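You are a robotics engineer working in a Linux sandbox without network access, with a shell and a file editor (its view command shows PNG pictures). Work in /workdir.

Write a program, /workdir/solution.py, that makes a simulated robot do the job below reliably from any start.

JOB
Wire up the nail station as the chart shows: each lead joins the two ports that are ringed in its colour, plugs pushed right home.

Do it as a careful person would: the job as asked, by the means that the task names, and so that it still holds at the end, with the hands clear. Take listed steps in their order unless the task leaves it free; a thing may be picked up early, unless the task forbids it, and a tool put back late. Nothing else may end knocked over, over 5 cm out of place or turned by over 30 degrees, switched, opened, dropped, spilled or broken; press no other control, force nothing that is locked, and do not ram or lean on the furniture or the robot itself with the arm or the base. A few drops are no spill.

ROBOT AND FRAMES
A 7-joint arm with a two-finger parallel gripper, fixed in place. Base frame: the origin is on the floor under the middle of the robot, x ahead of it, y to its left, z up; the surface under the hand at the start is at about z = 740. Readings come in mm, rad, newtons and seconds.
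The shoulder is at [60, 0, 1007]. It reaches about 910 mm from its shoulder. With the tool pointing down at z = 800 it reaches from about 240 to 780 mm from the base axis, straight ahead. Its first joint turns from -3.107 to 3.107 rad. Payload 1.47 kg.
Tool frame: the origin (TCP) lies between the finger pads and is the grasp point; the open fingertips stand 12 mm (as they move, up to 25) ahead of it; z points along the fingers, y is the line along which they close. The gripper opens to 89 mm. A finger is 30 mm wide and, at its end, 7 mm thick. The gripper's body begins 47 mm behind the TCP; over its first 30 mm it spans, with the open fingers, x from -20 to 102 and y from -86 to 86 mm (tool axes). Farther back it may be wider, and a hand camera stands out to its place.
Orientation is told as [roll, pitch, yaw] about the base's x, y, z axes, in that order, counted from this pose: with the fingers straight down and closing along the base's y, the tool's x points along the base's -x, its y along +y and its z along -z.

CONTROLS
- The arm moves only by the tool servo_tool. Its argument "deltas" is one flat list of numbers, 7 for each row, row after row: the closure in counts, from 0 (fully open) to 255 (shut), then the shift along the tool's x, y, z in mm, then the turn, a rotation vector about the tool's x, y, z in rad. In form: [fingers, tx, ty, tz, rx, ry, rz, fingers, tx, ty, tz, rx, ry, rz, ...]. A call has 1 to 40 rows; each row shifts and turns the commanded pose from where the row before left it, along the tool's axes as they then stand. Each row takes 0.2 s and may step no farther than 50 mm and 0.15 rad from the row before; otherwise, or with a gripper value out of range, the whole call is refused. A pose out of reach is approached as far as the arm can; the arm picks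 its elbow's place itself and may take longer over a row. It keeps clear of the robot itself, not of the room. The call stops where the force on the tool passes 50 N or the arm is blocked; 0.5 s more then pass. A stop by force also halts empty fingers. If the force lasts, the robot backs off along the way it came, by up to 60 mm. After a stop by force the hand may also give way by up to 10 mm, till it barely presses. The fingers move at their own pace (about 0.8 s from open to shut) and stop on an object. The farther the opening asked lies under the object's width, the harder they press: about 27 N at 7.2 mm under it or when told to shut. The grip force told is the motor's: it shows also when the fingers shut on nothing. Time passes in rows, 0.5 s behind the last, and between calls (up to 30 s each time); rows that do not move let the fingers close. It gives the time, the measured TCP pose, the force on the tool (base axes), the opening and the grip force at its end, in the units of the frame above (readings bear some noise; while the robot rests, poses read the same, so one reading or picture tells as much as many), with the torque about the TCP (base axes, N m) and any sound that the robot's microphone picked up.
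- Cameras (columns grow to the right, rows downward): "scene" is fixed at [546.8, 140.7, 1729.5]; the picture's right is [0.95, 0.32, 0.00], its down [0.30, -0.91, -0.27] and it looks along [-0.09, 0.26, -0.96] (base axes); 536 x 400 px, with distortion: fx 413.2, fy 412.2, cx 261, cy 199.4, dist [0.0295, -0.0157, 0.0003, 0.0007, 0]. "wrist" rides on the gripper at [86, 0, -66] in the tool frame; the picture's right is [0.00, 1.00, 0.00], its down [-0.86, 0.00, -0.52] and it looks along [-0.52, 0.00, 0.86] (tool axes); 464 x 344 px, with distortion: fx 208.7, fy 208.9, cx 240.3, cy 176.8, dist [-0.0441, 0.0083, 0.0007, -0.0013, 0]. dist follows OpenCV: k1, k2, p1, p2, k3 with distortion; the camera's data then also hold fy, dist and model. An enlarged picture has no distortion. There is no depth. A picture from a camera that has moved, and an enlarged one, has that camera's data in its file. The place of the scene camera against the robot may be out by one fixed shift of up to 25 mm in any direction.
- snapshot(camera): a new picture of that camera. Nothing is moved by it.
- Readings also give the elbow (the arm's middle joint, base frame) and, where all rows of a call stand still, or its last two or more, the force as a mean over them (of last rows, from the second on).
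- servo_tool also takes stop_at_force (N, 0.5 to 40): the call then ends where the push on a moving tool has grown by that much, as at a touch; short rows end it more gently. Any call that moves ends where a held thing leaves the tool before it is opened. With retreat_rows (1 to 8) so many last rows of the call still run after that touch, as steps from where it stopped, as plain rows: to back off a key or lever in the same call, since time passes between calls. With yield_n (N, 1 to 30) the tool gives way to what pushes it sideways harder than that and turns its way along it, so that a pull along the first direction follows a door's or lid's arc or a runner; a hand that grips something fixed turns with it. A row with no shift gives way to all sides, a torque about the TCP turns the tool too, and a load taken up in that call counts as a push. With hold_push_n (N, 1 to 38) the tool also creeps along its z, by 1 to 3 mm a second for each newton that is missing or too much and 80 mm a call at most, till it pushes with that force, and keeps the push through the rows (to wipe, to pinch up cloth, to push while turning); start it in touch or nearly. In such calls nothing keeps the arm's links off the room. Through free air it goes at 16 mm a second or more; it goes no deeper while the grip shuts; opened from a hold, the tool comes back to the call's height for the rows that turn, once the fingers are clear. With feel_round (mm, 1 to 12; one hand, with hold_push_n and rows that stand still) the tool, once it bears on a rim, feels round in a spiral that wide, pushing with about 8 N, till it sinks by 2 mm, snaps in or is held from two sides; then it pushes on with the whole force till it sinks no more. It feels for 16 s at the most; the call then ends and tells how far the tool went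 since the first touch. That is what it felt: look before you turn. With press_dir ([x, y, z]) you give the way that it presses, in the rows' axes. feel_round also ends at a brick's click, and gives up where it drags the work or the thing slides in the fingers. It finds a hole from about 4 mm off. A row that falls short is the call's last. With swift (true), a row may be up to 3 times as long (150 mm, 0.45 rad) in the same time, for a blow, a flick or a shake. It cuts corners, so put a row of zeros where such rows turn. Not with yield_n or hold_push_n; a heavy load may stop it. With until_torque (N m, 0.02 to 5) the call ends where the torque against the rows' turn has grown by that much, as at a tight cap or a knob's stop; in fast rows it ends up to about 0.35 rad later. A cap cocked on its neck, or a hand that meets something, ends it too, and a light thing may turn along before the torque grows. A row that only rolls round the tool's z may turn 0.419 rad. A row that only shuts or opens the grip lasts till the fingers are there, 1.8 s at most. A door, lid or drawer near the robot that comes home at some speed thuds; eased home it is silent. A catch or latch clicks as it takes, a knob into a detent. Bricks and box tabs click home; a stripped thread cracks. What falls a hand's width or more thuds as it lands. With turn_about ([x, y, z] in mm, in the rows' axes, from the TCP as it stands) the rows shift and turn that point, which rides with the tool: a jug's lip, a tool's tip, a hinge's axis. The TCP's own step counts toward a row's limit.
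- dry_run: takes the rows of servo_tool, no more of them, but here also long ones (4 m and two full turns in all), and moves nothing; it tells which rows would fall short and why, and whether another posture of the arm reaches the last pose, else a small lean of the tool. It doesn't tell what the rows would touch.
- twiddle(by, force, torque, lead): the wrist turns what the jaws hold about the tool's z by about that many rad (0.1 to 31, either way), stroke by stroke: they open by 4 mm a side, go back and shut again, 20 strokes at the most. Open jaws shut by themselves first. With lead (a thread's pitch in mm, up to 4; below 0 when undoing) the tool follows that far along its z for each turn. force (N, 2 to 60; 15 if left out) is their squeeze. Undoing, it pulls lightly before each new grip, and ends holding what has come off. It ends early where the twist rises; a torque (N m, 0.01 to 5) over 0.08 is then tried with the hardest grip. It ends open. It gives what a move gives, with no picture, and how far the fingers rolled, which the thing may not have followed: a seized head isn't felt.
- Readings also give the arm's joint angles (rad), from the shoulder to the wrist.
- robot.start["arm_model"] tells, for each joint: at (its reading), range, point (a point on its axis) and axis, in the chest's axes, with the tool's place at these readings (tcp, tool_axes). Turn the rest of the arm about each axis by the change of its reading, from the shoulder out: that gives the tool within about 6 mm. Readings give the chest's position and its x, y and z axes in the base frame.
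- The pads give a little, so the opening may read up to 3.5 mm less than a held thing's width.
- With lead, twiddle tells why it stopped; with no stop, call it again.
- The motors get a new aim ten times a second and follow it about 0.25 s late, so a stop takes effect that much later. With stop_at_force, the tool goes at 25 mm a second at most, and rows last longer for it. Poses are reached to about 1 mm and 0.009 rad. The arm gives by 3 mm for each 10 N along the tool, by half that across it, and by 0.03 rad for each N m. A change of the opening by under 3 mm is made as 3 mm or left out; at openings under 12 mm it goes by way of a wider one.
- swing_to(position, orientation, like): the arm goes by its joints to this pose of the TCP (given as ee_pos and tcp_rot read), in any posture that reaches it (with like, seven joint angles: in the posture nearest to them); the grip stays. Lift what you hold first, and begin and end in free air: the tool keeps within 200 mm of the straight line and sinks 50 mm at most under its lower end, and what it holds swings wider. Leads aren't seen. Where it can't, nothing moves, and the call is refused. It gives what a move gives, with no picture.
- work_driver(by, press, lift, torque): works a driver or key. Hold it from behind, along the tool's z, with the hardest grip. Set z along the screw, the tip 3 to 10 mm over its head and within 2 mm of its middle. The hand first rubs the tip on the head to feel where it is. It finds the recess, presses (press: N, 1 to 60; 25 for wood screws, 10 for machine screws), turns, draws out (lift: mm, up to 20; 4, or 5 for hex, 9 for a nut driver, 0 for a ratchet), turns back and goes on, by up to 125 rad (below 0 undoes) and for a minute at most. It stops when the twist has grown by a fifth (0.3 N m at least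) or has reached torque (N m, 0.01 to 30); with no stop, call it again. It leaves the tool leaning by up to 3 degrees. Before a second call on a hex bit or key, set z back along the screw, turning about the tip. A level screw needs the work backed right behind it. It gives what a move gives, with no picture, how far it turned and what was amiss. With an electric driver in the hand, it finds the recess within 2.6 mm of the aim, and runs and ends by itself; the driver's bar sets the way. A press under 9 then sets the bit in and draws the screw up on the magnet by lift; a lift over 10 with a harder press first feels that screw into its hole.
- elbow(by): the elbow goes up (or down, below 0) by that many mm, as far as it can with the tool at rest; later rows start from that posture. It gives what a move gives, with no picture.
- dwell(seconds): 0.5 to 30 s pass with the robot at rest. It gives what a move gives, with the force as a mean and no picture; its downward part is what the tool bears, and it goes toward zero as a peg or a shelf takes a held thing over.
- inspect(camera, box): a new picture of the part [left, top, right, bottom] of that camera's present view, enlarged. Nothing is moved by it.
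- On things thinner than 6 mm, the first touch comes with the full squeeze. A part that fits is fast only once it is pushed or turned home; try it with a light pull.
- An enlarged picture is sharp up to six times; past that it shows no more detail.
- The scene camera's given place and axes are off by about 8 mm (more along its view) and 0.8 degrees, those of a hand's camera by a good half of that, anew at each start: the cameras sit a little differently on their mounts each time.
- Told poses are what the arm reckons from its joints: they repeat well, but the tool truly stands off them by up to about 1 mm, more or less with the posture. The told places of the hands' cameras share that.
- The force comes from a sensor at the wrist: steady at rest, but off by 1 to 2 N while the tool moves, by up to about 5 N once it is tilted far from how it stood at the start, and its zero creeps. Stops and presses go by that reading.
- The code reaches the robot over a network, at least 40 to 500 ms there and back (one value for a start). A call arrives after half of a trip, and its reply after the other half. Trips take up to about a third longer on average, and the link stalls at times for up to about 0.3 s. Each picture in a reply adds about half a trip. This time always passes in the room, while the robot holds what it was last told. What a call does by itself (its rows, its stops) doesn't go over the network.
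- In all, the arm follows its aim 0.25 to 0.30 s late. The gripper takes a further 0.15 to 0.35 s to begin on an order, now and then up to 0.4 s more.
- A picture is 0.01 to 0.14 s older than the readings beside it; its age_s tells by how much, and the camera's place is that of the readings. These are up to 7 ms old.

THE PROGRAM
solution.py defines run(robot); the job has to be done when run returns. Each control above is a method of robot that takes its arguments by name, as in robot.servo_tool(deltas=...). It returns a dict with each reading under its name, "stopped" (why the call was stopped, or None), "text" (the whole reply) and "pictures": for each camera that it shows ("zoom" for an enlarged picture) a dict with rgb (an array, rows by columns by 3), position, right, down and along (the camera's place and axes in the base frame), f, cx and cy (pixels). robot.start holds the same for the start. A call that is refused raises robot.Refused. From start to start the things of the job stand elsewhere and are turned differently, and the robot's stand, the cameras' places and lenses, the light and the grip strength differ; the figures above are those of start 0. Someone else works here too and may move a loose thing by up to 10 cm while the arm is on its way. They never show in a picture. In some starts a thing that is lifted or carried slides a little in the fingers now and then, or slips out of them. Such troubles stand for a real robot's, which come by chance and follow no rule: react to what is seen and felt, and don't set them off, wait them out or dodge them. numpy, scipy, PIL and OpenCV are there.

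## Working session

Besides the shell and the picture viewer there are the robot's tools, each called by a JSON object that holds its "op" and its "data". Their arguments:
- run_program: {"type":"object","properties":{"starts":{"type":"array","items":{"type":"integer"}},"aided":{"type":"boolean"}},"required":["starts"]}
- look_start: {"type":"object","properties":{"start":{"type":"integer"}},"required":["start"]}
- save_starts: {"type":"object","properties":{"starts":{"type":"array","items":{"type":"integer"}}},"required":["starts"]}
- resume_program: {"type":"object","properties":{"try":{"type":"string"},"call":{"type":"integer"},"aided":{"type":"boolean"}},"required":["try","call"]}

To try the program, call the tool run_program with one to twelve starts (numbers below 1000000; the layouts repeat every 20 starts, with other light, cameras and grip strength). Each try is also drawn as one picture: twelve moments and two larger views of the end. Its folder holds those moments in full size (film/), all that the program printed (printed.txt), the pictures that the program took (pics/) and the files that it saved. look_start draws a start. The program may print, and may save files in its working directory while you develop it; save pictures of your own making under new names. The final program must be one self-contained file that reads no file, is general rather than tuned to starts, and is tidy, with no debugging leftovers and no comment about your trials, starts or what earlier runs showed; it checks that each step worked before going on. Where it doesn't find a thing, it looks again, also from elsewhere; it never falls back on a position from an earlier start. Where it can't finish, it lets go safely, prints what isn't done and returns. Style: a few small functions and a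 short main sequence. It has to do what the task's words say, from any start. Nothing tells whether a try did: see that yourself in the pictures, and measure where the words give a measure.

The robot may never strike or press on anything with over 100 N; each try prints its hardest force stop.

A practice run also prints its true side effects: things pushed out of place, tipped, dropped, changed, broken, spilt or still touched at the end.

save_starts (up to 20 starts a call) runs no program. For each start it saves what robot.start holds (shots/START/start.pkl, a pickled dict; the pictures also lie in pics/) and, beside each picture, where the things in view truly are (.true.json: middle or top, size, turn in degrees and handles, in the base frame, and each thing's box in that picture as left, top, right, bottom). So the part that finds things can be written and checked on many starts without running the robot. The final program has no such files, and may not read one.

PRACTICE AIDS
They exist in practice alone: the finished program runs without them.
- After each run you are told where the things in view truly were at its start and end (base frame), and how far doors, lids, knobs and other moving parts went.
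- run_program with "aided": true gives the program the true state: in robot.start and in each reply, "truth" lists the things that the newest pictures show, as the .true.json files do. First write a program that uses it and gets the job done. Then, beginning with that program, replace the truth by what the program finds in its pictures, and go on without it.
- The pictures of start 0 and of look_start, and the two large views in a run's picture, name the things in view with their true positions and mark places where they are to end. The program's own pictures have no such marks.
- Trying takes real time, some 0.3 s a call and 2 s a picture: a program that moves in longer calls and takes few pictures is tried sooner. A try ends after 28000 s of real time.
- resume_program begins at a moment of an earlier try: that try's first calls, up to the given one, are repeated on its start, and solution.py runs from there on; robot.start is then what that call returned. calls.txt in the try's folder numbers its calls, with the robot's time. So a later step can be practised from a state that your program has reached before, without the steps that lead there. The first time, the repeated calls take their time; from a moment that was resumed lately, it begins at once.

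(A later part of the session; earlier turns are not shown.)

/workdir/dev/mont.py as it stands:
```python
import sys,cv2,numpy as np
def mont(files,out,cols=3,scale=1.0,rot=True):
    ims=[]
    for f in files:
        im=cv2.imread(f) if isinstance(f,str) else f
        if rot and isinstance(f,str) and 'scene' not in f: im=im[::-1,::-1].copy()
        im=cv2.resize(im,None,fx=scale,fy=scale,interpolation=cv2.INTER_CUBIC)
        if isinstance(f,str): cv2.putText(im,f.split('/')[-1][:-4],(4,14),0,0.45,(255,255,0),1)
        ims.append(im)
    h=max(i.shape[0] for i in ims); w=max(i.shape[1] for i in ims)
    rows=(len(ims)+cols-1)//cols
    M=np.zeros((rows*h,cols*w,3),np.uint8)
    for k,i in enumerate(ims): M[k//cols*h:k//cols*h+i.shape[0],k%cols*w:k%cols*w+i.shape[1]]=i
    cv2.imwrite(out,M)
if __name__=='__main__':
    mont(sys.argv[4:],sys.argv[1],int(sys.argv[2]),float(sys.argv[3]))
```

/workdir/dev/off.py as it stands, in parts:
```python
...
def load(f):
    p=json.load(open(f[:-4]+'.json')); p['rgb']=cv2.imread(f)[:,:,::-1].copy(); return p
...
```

```bash
cd /workdir && ls runs | tail -30 && ls runs/021* && cat dev/off.py && cat dev/t_weak.py && cat dev/t_seat.py
```

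```text
011_start21
011_start22
011_start23
011_start24
011_start25
011_start26
012_start22
013_start22
014_start21
014_start23
014_start27
014_start28
014_start29
014_start30
014_start31
014_start32
015_start32
016_start32
017_start32
018_start31
019_start31
020_start28
021_start33
021_start34
021_start35
021_start36
021_start37
021_start38
021_start51
021_start52
runs/021_start33:
calls.txt
film
film.png
log.txt
pics
printed.txt
solution.py

runs/021_start34:
calls.txt
film
film.png
log.txt
pics
printed.txt
solution.py

runs/021_start35:
calls.txt
film
film.png
log.txt
pics
printed.txt
solution.py

runs/021_start36:
calls.txt
film
film.png
log.txt
pics
printed.txt
solution.py

runs/021_start37:
calls.txt
film
film.png
log.txt
pics
printed.txt
solution.py

runs/021_start38:
calls.txt
film
film.png
log.txt
pics
printed.txt
solution.py

runs/021_start51:
calls.txt
film
film.png
log.txt
pics
printed.txt
solution.py

runs/021_start52:
calls.txt
film
film.png
log.txt
pics
printed.txt
solution.py
import json,glob,cv2,numpy as np,sys,os
def load(f):
    p=json.load(open(f[:-4]+'.json')); p['rgb']=cv2.imread(f)[:,:,::-1].copy(); return p
def pics(run,kind='*'): return sorted(f for f in glob.glob(f'/workdir/runs/{run}/pics/*_{kind}.png') if not os.path.basename(f).startswith('000'))
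BGR={'purple':(255,0,200),'green':(0,255,0),'red':(0,0,255),'blue':(255,100,0),'yellow':(0,255,255)}
def maskim(v):
    im=(v.rgb[:,:,::-1]*0.5).astype(np.uint8)
    for c,m in v.masks.items(): im[m>0]=BGR[c]
    return im
from t_seat import *
from mont import mont
import time
from multiprocessing import Pool
def work(run):
    mount,ports=setup(run)
    out=[]
    zs=[f for f in pics(run,'zoom') if load(f)['f']<700]
    for f in zs:
        v=View(load(f),mount)
        for p in ports: p.filled=plug_at(v,p).match>0.3
        for p in plugs_in(v,COLOURS,ports):
            px=v.project(p.middle)[0]
            inside=min(px[0],px[1],v.rgb.shape[1]-px[0],v.rgb.shape[0]-px[1])
            if p.match<0.6:
                im=v.rgb[:,:,::-1].copy()
                cs=cv2.findContours(silhouette(v,outline(p.nose,frame(p.yaw))).astype(np.uint8),cv2.RETR_EXTERNAL,cv2.CHAIN_APPROX_NONE)[0]
                cv2.drawContours(im,cs,-1,(255,255,255),1)
                h=int(45*v.matrix[0,0]/np.linalg.norm(p.middle-v.origin))
                crop=cv2.resize(cv2.getRectSubPix(im,(2*h,2*h),tuple(px.astype(float))),(130,130))[::-1,::-1].copy()
                cv2.putText(crop,f'{p.colour[0]} {p.match:.2f} {p.thick:.1f}',(2,12),0,0.42,(0,0,0),1)
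                cv2.putText(crop,f'{run[2]}{run[-2:]} {f[-12:-9]}',(2,126),0,0.42,(0,0,0),1)
                out.append((p.match,p.thick,inside,crop))
            else: out.append((p.match,p.thick,inside,None))
    return out
if __name__=='__main__':
    t=time.time()
    res=sum(Pool(4).map(work,sys.argv[1:]),[])
    pickle=__import__('pickle'); pickle.dump(res,open('/tmp/weak.pkl','wb'))
    print(len(res),np.histogram([r[0] for r in res],np.arange(0,1.01,0.1))[0],time.time()-t)
from off import *
import re
exec(open('/workdir/solution.py').read())
def setup(run):
    txt=open(f'/workdir/runs/{run}/log.txt').read()
    m=re.search(r'mount (\[.*?\]) (\[.*\]) (\S+)',txt)
    mount=np.array(eval(m.group(1))); P=eval(m.group(2))
    ports=[Port(c,np.array([x,y,PORT_Z]),0,[]) for c,x,y in P]
    yaw=row_of(ports)[1]
    for p in ports: p.yaw=yaw
    return mount,ports
if __name__=='__main__':
  for run in sys.argv[1:]:
    mount,ports=setup(run)
    zs=[f for f in pics(run,'zoom') if load(f)['f']<700]
    G=[]
    for k in range(0,len(zs),3):
        views=[View(load(f),mount) for f in zs[k:k+3]]
        if views[0].origin[2]<1150: continue
        row=[]
        for port in ports:
            view = min(views, key=lambda view: abs(view.project(port.centre)[0, 0] - view.rgb.shape[1] / 2))
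            p=plug_at(view,port); row.append((gap_of(p,port),p.match))
        G.append(row)
    G=np.array(G)
    print(run,' '.join(f'{p.colour[0]}:'+(f'{g[g[:,1]>.3,0].min():.1f}..{g[g[:,1]>.3,0].max():.1f}/{g[g[:,1]>.3,1].min():.2f}' if (g[:,1]>.3).any() else '-')+f'|{g[g[:,1]<=.3,1].max():.1f}' for p,g in zip(ports,G.transpose(1,0,2))))
```

```bash
cd /workdir && grep -E "MOVE|TROUBLE|set down|^down|draw|close look|stopped|overview|hover|slant|swept" runs/021_start35/log.txt | cut -c1-330; cat runs/021_start35/printed.txt | tail -30
```

```text
overview 0 115 10 [('y', -311, -56, 24, 0.8), ('y', -383, -25, 23, 0.79), ('p', 279, -48, 7, 0.75), ('g', 194, -128, 15, 0.75), ('p', 356, -56, 6, 0.74), ('g', 118, -108, 15, 0.69), ('r', -42, -35, -6, 0.68), ('r', 36, -27, -5, 0.65)]
overview 180 80 10 [('g', 193, -127, 14, 0.81), ('y', -311, -56, 24, 0.8), ('y', -383, -25, 23, 0.79), ('g', 117, -107, 14, 0.78), ('p', 356, -56, 7, 0.77), ('p', 278, -48, 7, 0.77), ('r', 36, -27, -6, 0.76), ('r', -42, -35, -8, 0.74)]
overview -180 80 10 [('y', -384, -25, 23, 0.82), ('y', -313, -56, 24, 0.82), ('g', 193, -127, 14, 0.81), ('r', -43, -36, -5, 0.8), ('g', 118, -109, 15, 0.78), ('p', 356, -56, 7, 0.77), ('p', 278, -48, 7, 0.77), ('r', 36, -27, -6, 0.76)]
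overview 0 230 10 [('y', -384, -25, 23, 0.82), ('y', -313, -56, 24, 0.82), ('g', 193, -127, 14, 0.81), ('r', -43, -36, -5, 0.8), ('g', 118, -109, 15, 0.78), ('p', 356, -56, 7, 0.77), ('p', 278, -48, 7, 0.77), ('r', 36, -27, -6, 0.76)]
MOVE red -28 try 1 t 60.0
hover [456.5 498.8 746.5] 39.55 0.78 moved [ 0.9 -0.4  0. ] 0.74
draw plan 2 -0.58 [ 65.3 109.4  80.6 124.5]
slant 0.0 0.0 room 27.32 j7 2.75 landings [0] elbow [66.9, 296.8, 996.0]
down 0 [-0.2 -0.1 -0.4] [-0.  -0.1 -0. ]
overview 0 115 9 [('y', -311, -56, 24, 0.79), ('y', -382, -26, 25, 0.76), ('g', 193, -129, 16, 0.75), ('p', 278, -49, 6, 0.74), ('p', 356, -57, 7, 0.74), ('g', 118, -109, 16, 0.71), ('r', -41, -36, 0, 0.7)]
overview 180 80 9 [('g', 192, -127, 14, 0.81), ('y', -311, -56, 24, 0.79), ('p', 278, -49, 7, 0.78), ('p', 355, -56, 6, 0.78), ('y', -382, -26, 25, 0.76), ('g', 117, -108, 15, 0.76), ('r', -41, -36, 0, 0.73)]
overview -180 80 9 [('r', -42, -37, 1, 0.87), ('y', -312, -56, 25, 0.81), ('g', 192, -127, 14, 0.81), ('y', -384, -26, 23, 0.81), ('g', 117, -109, 14, 0.78), ('p', 278, -49, 7, 0.78), ('p', 355, -56, 6, 0.78)]
overview 0 230 9 [('r', -42, -37, 1, 0.87), ('y', -312, -56, 25, 0.81), ('g', 192, -127, 14, 0.81), ('y', -384, -26, 23, 0.81), ('g', 117, -109, 14, 0.78), ('p', 278, -49, 7, 0.78), ('p', 355, -56, 6, 0.78)]
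MOVE red 40 try 1 t 130.2
hover [503.8 438.3 746.5] 45.75 0.76 moved [0.  0.5 0. ] -0.04
draw plan 2 -0.64 [ 74.4 120.9  90.3 136.1]
slant 0.0 -0.0 room 38.94 j7 2.47 landings [0] elbow [92.0, 295.1, 986.0]
down 0 [0.6 0.5 0.1] [-0.1 -0.1  0. ]
overview 0 115 8 [('y', -383, -25, 24, 0.8), ('y', -312, -56, 24, 0.78), ('g', 193, -129, 16, 0.75), ('p', 277, -49, 7, 0.74), ('g', 117, -109, 16, 0.73), ('p', 355, -57, 6, 0.73)]
overview 180 80 8 [('g', 193, -127, 15, 0.81), ('y', -383, -25, 24, 0.8), ('y', -312, -56, 24, 0.78), ('p', 355, -56, 6, 0.78), ('p', 278, -48, 7, 0.77), ('g', 117, -108, 14, 0.75)]
overview -180 80 8 [('y', -384, -25, 22, 0.82), ('y', -313, -56, 23, 0.82), ('g', 193, -127, 15, 0.81), ('g', 117, -109, 15, 0.78), ('p', 355, -56, 6, 0.78), ('p', 278, -48, 7, 0.77)]
overview 0 230 8 [('y', -384, -25, 22, 0.82), ('y', -313, -56, 23, 0.82), ('g', 193, -127, 15, 0.81), ('g', 117, -109, 15, 0.78), ('p', 355, -56, 6, 0.78), ('p', 278, -48, 7, 0.77)]
MOVE purple -329 try 1 t 198.4
hover [210.  703.8 746.5] 50.08 0.77 moved [ 0.7 -0.5  0. ] -1.14
draw plan 4 -0.83 [ 94.  141.4 125.6 173.1]
slant 0.08 0.25 room 56.32 j7 -3.06 landings [0] elbow [11.2, 292.1, 977.0]
down 0 [-0.   0.2 -0.1] [-0.3 -0.2  0. ]
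overview 0 115 7 [('y', -383, -25, 23, 0.8), ('y', -311, -55, 24, 0.78), ('g', 194, -128, 16, 0.76), ('p', 279, -49, 9, 0.76), ('g', 118, -108, 15, 0.7)]
overview 180 80 7 [('g', 193, -127, 14, 0.8), ('y', -383, -25, 23, 0.8), ('y', -311, -55, 24, 0.78), ('p', 278, -48, 9, 0.78), ('g', 117, -108, 14, 0.78)]
overview -180 80 7 [('y', -313, -56, 23, 0.81), ('g', 193, -127, 14, 0.8), ('y', -384, -25, 24, 0.8), ('g', 118, -109, 15, 0.78), ('p', 278, -48, 9, 0.78)]
overview 0 230 7 [('y', -313, -56, 23, 0.81), ('g', 193, -127, 14, 0.8), ('y', -384, -25, 24, 0.8), ('g', 118, -109, 15, 0.78), ('p', 278, -48, 9, 0.78)]
MOVE green -70 try 1 t 279.8
hover [341.1 499.7 746.5] 59.69 0.76 moved [ 0.9 -0.1  0. ] -0.25
draw plan 2 -0.7 [145.1 187.4 160.2 201. ]
slant 0.0 0.0 room 106.09 j7 2.42 landings [0] elbow [-31.7, 281.1, 974.8]
down 0 [0.3 0.5 0.3] [-0.3 -0.3  0. ]
overview 0 115 6 [('b', -238, -5, -2, 0.84), ('y', -383, -26, 24, 0.8), ('y', -311, -56, 25, 0.79), ('p', 278, -50, 9, 0.75), ('g', 197, -128, 38, 0.73)]
overview 180 80 6 [('b', -238, -5, -2, 0.84), ('g', 197, -127, 36, 0.82), ('y', -383, -26, 24, 0.8), ('y', -311, -56, 25, 0.79), ('p', 278, -49, 9, 0.77)]
overview -180 80 6 [('b', -238, -5, -2, 0.84), ('g', 197, -127, 36, 0.82), ('y', -383, -26, 24, 0.82), ('y', -313, -56, 22, 0.81), ('p', 278, -49, 9, 0.77)]
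overview 0 230 6 [('b', -238, -5, -2, 0.84), ('g', 197, -127, 36, 0.82), ('y', -383, -26, 24, 0.82), ('y', -313, -56, 22, 0.81), ('p', 278, -49, 9, 0.77)]
MOVE blue 206 try 1 t 349.5
TROUBLE blue the plug is no longer where it was seen
overview 0 115 6 [('b', -238, -5, -2, 0.83), ('y', -383, -26, 24, 0.8), ('y', -312, -56, 23, 0.78), ('p', 278, -50, 10, 0.76), ('g', 197, -128, 38, 0.72)]
overview 180 80 6 [('b', -238, -5, -2, 0.83), ('g', 197, -126, 37, 0.82), ('y', -383, -26, 24, 0.8), ('y', -312, -56, 23, 0.78), ('p', 277, -49, 9, 0.77)]
overview -180 80 6 [('b', -238, -5, -2, 0.83), ('y', -312, -56, 23, 0.82), ('g', 197, -126, 37, 0.82), ('y', -384, -26, 23, 0.81), ('p', 277, -49, 9, 0.77)]
overview 0 230 6 [('b', -238, -5, -2, 0.83), ('y', -312, -56, 23, 0.82), ('g', 197, -126, 37, 0.82), ('y', -384, -26, 23, 0.81), ('p', 277, -49, 9, 0.77)]
MOVE green -220 try 1 t 385.1
hover [271.4 542.5 746.5] 82.38 0.76 moved [-0.2 -0.8  0. ] 0.66
draw plan 2 -0.81 [156.9 199.7 170.9 213.3]
slant 0.01 0.02 room 136.06 j7 2.22 landings [0] elbow [-39.8, 269.1, 928.0]
down 0 [0.  0.4 0.1] [-0.1 -0.4  0.1]
overview 0 115 5 [('y', -383, -26, 24, 0.8), ('y', -311, -56, 24, 0.79), ('p', 278, -50, 11, 0.75)]
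overview 180 80 5 [('y', -383, -26, 24, 0.8), ('y', -311, -56, 24, 0.79), ('p', 277, -48, 9, 0.78)]
overview -180 80 5 [('b', -239, -5, -2, 0.82), ('y', -312, -56, 23, 0.82), ('y', -383, -26, 25, 0.81), ('p', 277, -48, 9, 0.78)]
overview 0 230 5 [('b', -239, -5, -2, 0.82), ('y', -312, -56, 23, 0.82), ('y', -383, -26, 25, 0.81), ('p', 277, -48, 9, 0.78)]
MOVE blue 82 try 1 t 455.5
TROUBLE blue the plug is no longer where it was seen
overview 0 115 5 [('y', -311, -56, 25, 0.79), ('y', -382, -26, 25, 0.79), ('p', 278, -49, 9, 0.75)]
overview 180 80 5 [('y', -311, -56, 25, 0.79), ('y', -382, -26, 25, 0.79), ('p', 278, -49, 9, 0.78)]
overview -180 80 5 [('b', -239, -5, -2, 0.84), ('y', -313, -56, 22, 0.81), ('y', -383, -26, 24, 0.81), ('p', 278, -49, 9, 0.78)]
overview 0 230 5 [('b', -239, -5, -2, 0.84), ('y', -313, -56, 22, 0.81), ('y', -383, -26, 24, 0.81), ('p', 278, -49, 9, 0.78)]
MOVE purple -112 try 1 t 489.2
hover [270.  655.2 746.5] 53.66 0.79 moved [ 0.8 -0.1  0. ] -0.35
draw plan 3 -0.7 [ 86.3 130.4 109.2 153.3]
slant 0.0 0.0 room 47.06 j7 3.0 landings [0] elbow [24.8, 294.1, 982.0]
down 0 [0.3 0.5 0.5] [-0.1 -0.4  0.1]
overview 0 115 4 [('y', -382, -25, 25, 0.81), ('y', -312, -56, 23, 0.79)]
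overview 180 80 4 [('y', -382, -25, 25, 0.81), ('y', -312, -56, 23, 0.79)]
overview -180 80 4 [('y', -382, -25, 25, 0.81), ('y', -313, -56, 23, 0.81)]
overview 0 230 4 [('y', -382, -25, 25, 0.81), ('y', -313, -56, 23, 0.81)]
MOVE yellow 306 try 1 t 562.6
hover [681.9 231.4 746.5] 68.35 0.86 moved [ 0.3 -1.4  0. ] 0.48
draw plan 2 -0.88 [ 91.9 139.1 107.1 154.9]
slant 0.01 -0.04 room 50.3 j7 1.74 landings [0] elbow [251.1, 228.0, 1008.9]
down 0 [-0.3 -0.5 -0.7] [-0.  -0.4  0. ]
overview 0 115 3 [('y', -384, -25, 12, 0.81)]
overview 180 80 3 [('y', -384, -25, 12, 0.81)]
overview -180 80 3 [('b', -239, -5, -2, 0.83), ('y', -385, -25, 11, 0.81)]
overview 0 230 3 [('b', -239, -5, -2, 0.83), ('y', -385, -25, 11, 0.81)]
MOVE yellow 124 try 1 t 633.8
hover [754.9 202.3 746.5] 57.68 0.86 moved [ 0.  -1.8  0. ] 1.16
draw plan 2 -0.92 [ 63.1 108.3  78.3 123.9]
slant 0.0 -0.0 room 21.99 j7 2.09 landings [0] elbow [322.9, 138.0, 1026.8]
down 0 [0.1 0.1 0. ] [-0.2 -0.5  0.3]
overview 0 115 2 []
overview 180 80 2 []
overview -180 80 2 [('b', -239, -5, -2, 0.84)]
overview 0 230 2 [('b', -239, -5, -2, 0.84)]
MOVE blue 206 try 2 t 716.3
hover [665.4 321.3 746.5] 43.96 0.84 moved [ 0. -0.  0.] 0.66
draw plan 5 -0.81 [ 42.6  89.4  81.7 128.3]
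slant 0.0 -0.0 room 7.0 j7 2.36 landings [0] elbow [234.0, 241.0, 1012.0]
down 0 [-0.1  0.2 -0.1] [-0.1 -0.6  0.1]
overview 0 115 1 [('b', -162, -5, -11, 0.81)]
MOVE blue 82 try 2 t 775.3
hover [611.4 374.9 746.5] 34.45 0.83 moved [ 0.5 -0.3  0. ] 0.27
draw plan 5 -0.75 [ 42.6  85.   78.3 119.9]
slant 0.0 -0.0 room 1.94 j7 2.59 landings [0] elbow [184.9, 269.9, 1005.8]
down 0 [ 0.1  0.2 -0.2] [-0.2 -0.4  0.2]
overview 0 115 0 []
blue plug: the plug is no longer where it was seen
blue plug: the plug is no longer where it was seen
done 10 [1, 1, 1, 1, 1, 1, 2, 2, 1, 1]
```

```bash
cd /workdir && ls runs/021_start35/pics | head -60; cat dev/mont.py; ls shots | head -30; ls shots/15 shots/15/pics 2>/dev/null
```

```text
000_scene.json
000_scene.png
000_wrist.json
000_wrist.png
003_wrist.json
003_wrist.png
007_wrist.json
007_wrist.png
011_wrist.json
011_wrist.png
014_wrist.json
014_wrist.png
018_wrist.json
018_wrist.png
027_wrist.json
027_wrist.png
030_wrist.json
030_wrist.png
035_zoom.json
035_zoom.png
036_zoom.json
036_zoom.png
038_zoom.json
038_zoom.png
042_zoom.json
042_zoom.png
043_zoom.json
043_zoom.png
044_zoom.json
044_zoom.png
048_zoom.json
048_zoom.png
049_zoom.json
049_zoom.png
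050_zoom.json
050_zoom.png
054_zoom.json
054_zoom.png
055_zoom.json
055_zoom.png
056_zoom.json
056_zoom.png
061_zoom.json
061_zoom.png
071_zoom.json
071_zoom.png
094_zoom.json
094_zoom.png
095_zoom.json
095_zoom.png
096_zoom.json
096_zoom.png
100_zoom.json
100_zoom.png
101_zoom.json
101_zoom.png
102_zoom.json
102_zoom.png
106_zoom.json
106_zoom.png
import sys,cv2,numpy as np
def mont(files,out,cols=3,scale=1.0,rot=True):
    ims=[]
    for f in files:
        im=cv2.imread(f) if isinstance(f,str) else f
        if rot and isinstance(f,str) and 'scene' not in f: im=im[::-1,::-1].copy()
        im=cv2.resize(im,None,fx=scale,fy=scale,interpolation=cv2.INTER_CUBIC)
        if isinstance(f,str): cv2.putText(im,f.split('/')[-1][:-4],(4,14),0,0.45,(255,255,0),1)
        ims.append(im)
    h=max(i.shape[0] for i in ims); w=max(i.shape[1] for i in ims)
    rows=(len(ims)+cols-1)//cols
    M=np.zeros((rows*h,cols*w,3),np.uint8)
    for k,i in enumerate(ims): M[k//cols*h:k//cols*h+i.shape[0],k%cols*w:k%cols*w+i.shape[1]]=i
    cv2.imwrite(out,M)
if __name__=='__main__':
    mont(sys.argv[4:],sys.argv[1],int(sys.argv[2]),float(sys.argv[3]))
0
1
10
11
12
13
14
15
16
17
18
19
2
3
4
5
6
7
8
9
shots/15:
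pics
start.pkl

shots/15/pics:
000_scene.json
000_scene.png
000_scene.true.json
000_wrist.json
000_wrist.png
000_wrist.true.json
```

View /workdir/runs/021_start35/pics/038_zoom.png

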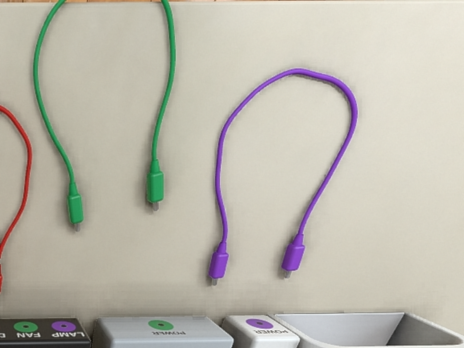

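View /workdir/runs/021_start35/pics/035_zoom.png

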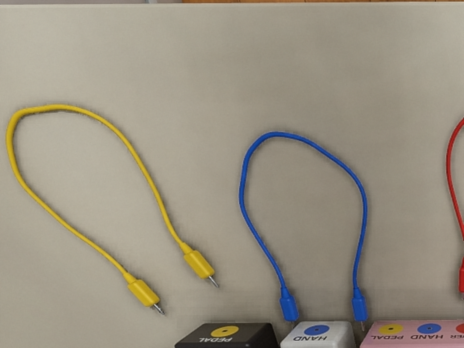

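```bash
cd /workdir && cat > dev/t_depth.py <<'EOF'
import json,glob,numpy as np
rows=[]
for s in range(20):
    th={}
    for f in glob.glob(f'/workdir/shots/{s}/pics/*.true.json'):
        t=json.load(open(f)); t=t['things'] if isinstance(t,dict) else t
        for k in t: th[(k['name'],tuple(np.round(k.get('centre',k.get('top',[0,0,0])))))]=k
    if s==15:
        for k in th.values(): print({a:b for a,b in k.items() if a in('name','centre','size','yaw')})
EOF
python3 dev/t_depth.py; for r in runs/0{11,14,21}_*; do grep -m1 "^overview" $r/log.txt | cut -c1-400 | sed "s|^|${r#runs/} |"; done
```

```text
{'name': 'purple lead', 'centre': [165.0, 588.0, 743.0]}
{'name': 'purple plug', 'centre': [202.0, 694.0, 746.0], 'size': [13.0, 13.0, 48.0], 'yaw': -40.0}
{'name': 'purple plug', 'centre': [262.0, 644.0, 746.0], 'size': [13.0, 13.0, 48.0], 'yaw': -40.0}
{'name': 'green lead', 'centre': [247.0, 417.0, 743.0]}
{'name': 'green plug', 'centre': [267.0, 527.0, 746.0], 'size': [13.0, 13.0, 48.0], 'yaw': -31.0}
{'name': 'green plug', 'centre': [334.0, 487.0, 746.0], 'size': [13.0, 13.0, 48.0], 'yaw': -31.0}
{'name': 'red lead', 'centre': [389.0, 392.0, 743.0]}
{'name': 'red plug', 'centre': [445.0, 489.0, 746.0], 'size': [13.0, 13.0, 48.0], 'yaw': -51.0}
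{'name': 'red plug', 'centre': [495.0, 429.0, 746.0], 'size': [13.0, 13.0, 48.0], 'yaw': -51.0}
{'name': 'blue lead', 'centre': [553.0, 266.0, 743.0]}
{'name': 'blue plug', 'centre': [603.0, 369.0, 746.0], 'size': [13.0, 13.0, 52.0], 'yaw': -46.0}
{'name': 'blue plug', 'centre': [657.0, 313.0, 746.0], 'size': [13.0, 13.0, 52.0], 'yaw': -46.0}
{'name': 'yellow lead', 'centre': [674.0, 107.0, 743.0]}
{'name': 'yellow plug', 'centre': [678.0, 221.0, 746.0], 'size': [13.0, 13.0, 52.0], 'yaw': -22.0}
{'name': 'yellow plug', 'centre': [750.0, 192.0, 746.0], 'size': [13.0, 13.0, 52.0], 'yaw': -22.0}
011_start21 overview 0 115 10 [('b', -195, -68, -22, 0.91), ('y', -317, -134, 37, 0.91), ('b', -123, -41, -21, 0.86), ('g', 196, -85, 14, 0.81), ('p', 311, -65, -28, 0.78), ('g', 120, -68, 13, 0.78), ('y', -254, -179, 37, 0.76), ('p', 242, -100, -27, 0.75), ('r', -65, -62, 13, 0.66), ('r', 10, -79, 11, 0.66)]
011_start22 overview 0 115 10 [('b', -103, -54, -11, 0.86), ('y', -271, -74, -32, 0.86), ('b', -25, -56, -9, 0.85), ('y', -338, -113, -32, 0.84), ('p', 298, -104, -14, 0.8), ('g', 85, -105, -33, 0.8), ('p', 373, -86, -14, 0.79), ('g', 150, -66, -31, 0.76), ('r', 15, -55, 0, 0.7), ('r', 89, -36, -1, 0.68)]
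011_start23 overview 0 115 10 [('b', -188, -68, -4, 0.91), ('y', -305, -66, -3, 0.88), ('y', -383, -69, -4, 0.87), ('b', -111, -63, -4, 0.85), ('p', 263, -125, 12, 0.81), ('p', 339, -141, 12, 0.81), ('g', 201, -65, -30, 0.73), ('r', -33, -75, -19, 0.72), ('g', 134, -103, -29, 0.72), ('r', 40, -50, -19, 0.68)]
011_start24 overview 0 115 10 [('y', -275, -11, -28, 0.98), ('b', -216, -25, 7, 0.92), ('y', -344, -48, -29, 0.92), ('b', -139, -35, 7, 0.89), ('p', 249, -28, 9, 0.8), ('g', 160, -115, 6, 0.78), ('g', 82, -108, 6, 0.78), ('p', 327, -39, 9, 0.77), ('r', 21, -76, 26, 0.67), ('r', -49, -41, 24, 0.67)]
011_start25 overview 0 115 10 [('y', -342, -191, -13, 0.88), ('y', -266, -173, -13, 0.87), ('b', -186, -68, 9, 0.86), ('b', -110, -81, 8, 0.82), ('p', 294, -127, 10, 0.8), ('p', 371, -140, 11, 0.79), ('g', 163, -100, -2, 0.79), ('r', 49, -125, 23, 0.78), ('g', 85, -104, -2, 0.76), ('r', -25, -97, 20, 0.73)]
011_start26 overview 0 115 10 [('y', -261, -142, -29, 0.91), ('b', -152, -86, -16, 0.9), ('y', -329, -179, -28, 0.89), ('b', -77, -65, -16, 0.88), ('g', 250, -37, -36, 0.83), ('g', 188, -84, -37, 0.83), ('p', 293, -113, -35, 0.8), ('p', 358, -71, -34, 0.79), ('r', 4, -65, -9, 0.72), ('r', 81, -52, -9, 0.7)]
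014_start21 overview 0 115 10 [('b', -196, -69, -22, 0.89), ('y', -317, -134, 38, 0.88), ('b', -123, -41, -21, 0.84), ('g', 196, -85, 13, 0.79), ('g', 120, -68, 13, 0.78), ('p', 311, -65, -27, 0.77), ('p', 242, -101, -28, 0.76), ('y', -255, -180, 37, 0.69), ('r', -67, -62, 10, 0.67), ('r', 10, -79, 10, 0.66)]
014_start23 overview 0 115 10 [('b', -189, -67, -5, 0.86), ('b', -111, -62, -5, 0.86), ('y', -305, -66, -2, 0.86), ('y', -383, -69, -3, 0.85), ('p', 339, -141, 12, 0.79), ('p', 263, -125, 11, 0.79), ('r', -33, -75, -18, 0.72), ('g', 134, -103, -28, 0.71), ('g', 201, -65, -30, 0.69), ('r', 40, -49, -20, 0.69)]
014_start27 overview 0 115 10 [('b', -179, -70, 10, 0.92), ('y', -350, -48, 17, 0.9), ('b', -102, -85, 10, 0.85), ('y', -275, -71, 19, 0.83), ('g', 157, -79, -12, 0.81), ('r', 2, -42, 19, 0.8), ('g', 81, -97, -13, 0.79), ('p', 377, -93, 32, 0.79), ('p', 309, -54, 32, 0.78), ('r', -71, -16, 19, 0.78)]
014_start28 overview 0 115 10 [('b', -178, -119, 7, 0.92), ('b', -102, -134, 11, 0.91), ('y', -304, -93, -34, 0.89), ('y', -368, -136, -33, 0.88), ('p', 323, -70, -6, 0.81), ('g', 165, -79, 9, 0.81), ('g', 242, -89, 8, 0.8), ('p', 401, -63, -6, 0.79), ('r', 57, -82, 18, 0.77), ('r', -17, -58, 17, 0.74)]
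014_start29 overview 0 115 10 [('y', -161, -144, -12, 0.92), ('b', -189, -76, -3, 0.9), ('y', -237, -160, -13, 0.89), ('b', -110, -73, -6, 0.87), ('p', 262, -132, 0, 0.8), ('g', 182, -91, 17, 0.79), ('p', 340, -132, 0, 0.78), ('g', 107, -69, 17, 0.77), ('r', -64, -60, 4, 0.75), ('r', 15, -67, 6, 0.73)]
014_start30 overview 0 115 10 [('y', -238, -178, -8, 0.9), ('b', -125, -37, 0, 0.89), ('y', -315, -190, -9, 0.85), ('b', -47, -37, -1, 0.84), ('p', 281, -38, 21, 0.81), ('p', 354, -64, 20, 0.79), ('g', 121, -123, -21, 0.76), ('g', 194, -94, -22, 0.76), ('r', 76, -63, 6, 0.73), ('r', 5, -68, 1, 0.72)]
014_start31 overview 0 115 10 [('y', -202, -35, -1, 0.87), ('y', -280, -35, -1, 0.86), ('b', -86, -163, -13, 0.85), ('b', -10, -143, -12, 0.85), ('p', 234, -81, -4, 0.82), ('p', 312, -76, -2, 0.79), ('g', 167, -76, 1, 0.75), ('g', 89, -78, 0, 0.73), ('r', -66, -74, -9, 0.67), ('r', 12, -64, -6, 0.66)]
014_start32 overview 0 115 10 [('b', -109, -141, 37, 0.89), ('b', -171, -93, 37, 0.88), ('y', -280, -99, -5, 0.87), ('y', -361, -105, -7, 0.84), ('p', 328, -110, -5, 0.82), ('p', 250, -117, -5, 0.81), ('g', 102, -102, 32, 0.79), ('g', 169, -142, 32, 0.78), ('r', -83, -44, 3, 0.77), ('r', -5, -50, 4, 0.72)]
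021_start33 overview 0 115 10 [('b', -171, -165, -16, 0.86), ('b', -96, -144, -17, 0.86), ('y', -288, -128, -9, 0.85), ('y', -365, -140, -9, 0.82), ('p', 279, -40, 24, 0.8), ('p', 351, -71, 24, 0.78), ('g', 208, -47, 0, 0.75), ('g', 130, -41, 4, 0.74), ('r', 62, -86, 25, 0.69), ('r', -8, -52, 26, 0.66)]
021_start34 overview 0 115 10 [('y', -306, -14, 18, 0.91), ('y', -232, -39, 19, 0.89), ('b', -102, -42, -16, 0.88), ('b', -177, -64, -17, 0.87), ('p', 264, -123, 3, 0.85), ('p', 341, -131, 1, 0.82), ('g', 151, -72, 1, 0.8), ('g', 227, -69, -2, 0.8), ('r', 59, -100, -9, 0.72), ('r', -18, -114, -10, 0.71)]
021_start35 overview 0 115 10 [('y', -311, -56, 24, 0.8), ('y', -383, -25, 23, 0.79), ('p', 279, -48, 7, 0.75), ('g', 194, -128, 15, 0.75), ('p', 356, -56, 6, 0.74), ('g', 118, -108, 15, 0.69), ('r', -42, -35, -6, 0.68), ('r', 36, -27, -5, 0.65)]
021_start36 overview 0 115 10 [('y', -305, -34, -26, 0.89), ('y', -375, -69, -28, 0.87), ('b', -157, -15, -35, 0.85), ('b', -221, -59, -35, 0.83), ('p', 254, -51, 1, 0.78), ('g', 151, -61, -23, 0.77), ('p', 332, -52, 2, 0.77), ('g', 79, -91, -22, 0.75), ('r', -64, -76, 12, 0.72), ('r', 13, -88, 9, 0.65)]
021_start37 overview 0 115 10 [('b', -170, -68, 27, 0.89), ('y', -252, -113, 27, 0.87), ('b', -101, -104, 27, 0.86), ('y', -323, -80, 25, 0.85), ('p', 247, -146, 10, 0.81), ('g', 173, -55, -14, 0.8), ('p', 323, -166, 16, 0.8), ('g', 101, -97, -15, 0.77), ('r', 19, -62, -29, 0.69), ('r', -43, -108, -33, 0.59)]
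021_start38 overview 0 115 10 [('b', -155, -8, -32, 0.9), ('b', -222, -49, -32, 0.9), ('y', -285, -77, -2, 0.87), ('y', -363, -80, -2, 0.82), ('p', 266, -166, -18, 0.8), ('g', 130, -63, -23, 0.78), ('r', -55, -84, 3, 0.77), ('p', 342, -143, -16, 0.77), ('g', 202, -32, -22, 0.76), ('r', 23, -93, 7, 0.74)]
021_start51 overview 0 115 10 [('y', -202, -37, 0, 0.91), ('b', -85, -163, -13, 0.87), ('y', -280, -36, -1, 0.87), ('b', -9, -143, -13, 0.87), ('p', 234, -82, -3, 0.79), ('p', 312, -77, -3, 0.78), ('g', 167, -77, -1, 0.75), ('g', 89, -78, 0, 0.72), ('r', -66, -74, -8, 0.71), ('r', 12, -64, -7, 0.65)]
021_start52 overview 0 115 10 [('b', -108, -140, 37, 0.87), ('b', -170, -94, 37, 0.87), ('y', -279, -99, -6, 0.84), ('y', -360, -105, -8, 0.83), ('g', 103, -103, 32, 0.83), ('g', 170, -143, 32, 0.82), ('p', 251, -117, -4, 0.81), ('p', 328, -111, -5, 0.79), ('r', -4, -50, 3, 0.73), ('r', -82, -44, 3, 0.69)]
```

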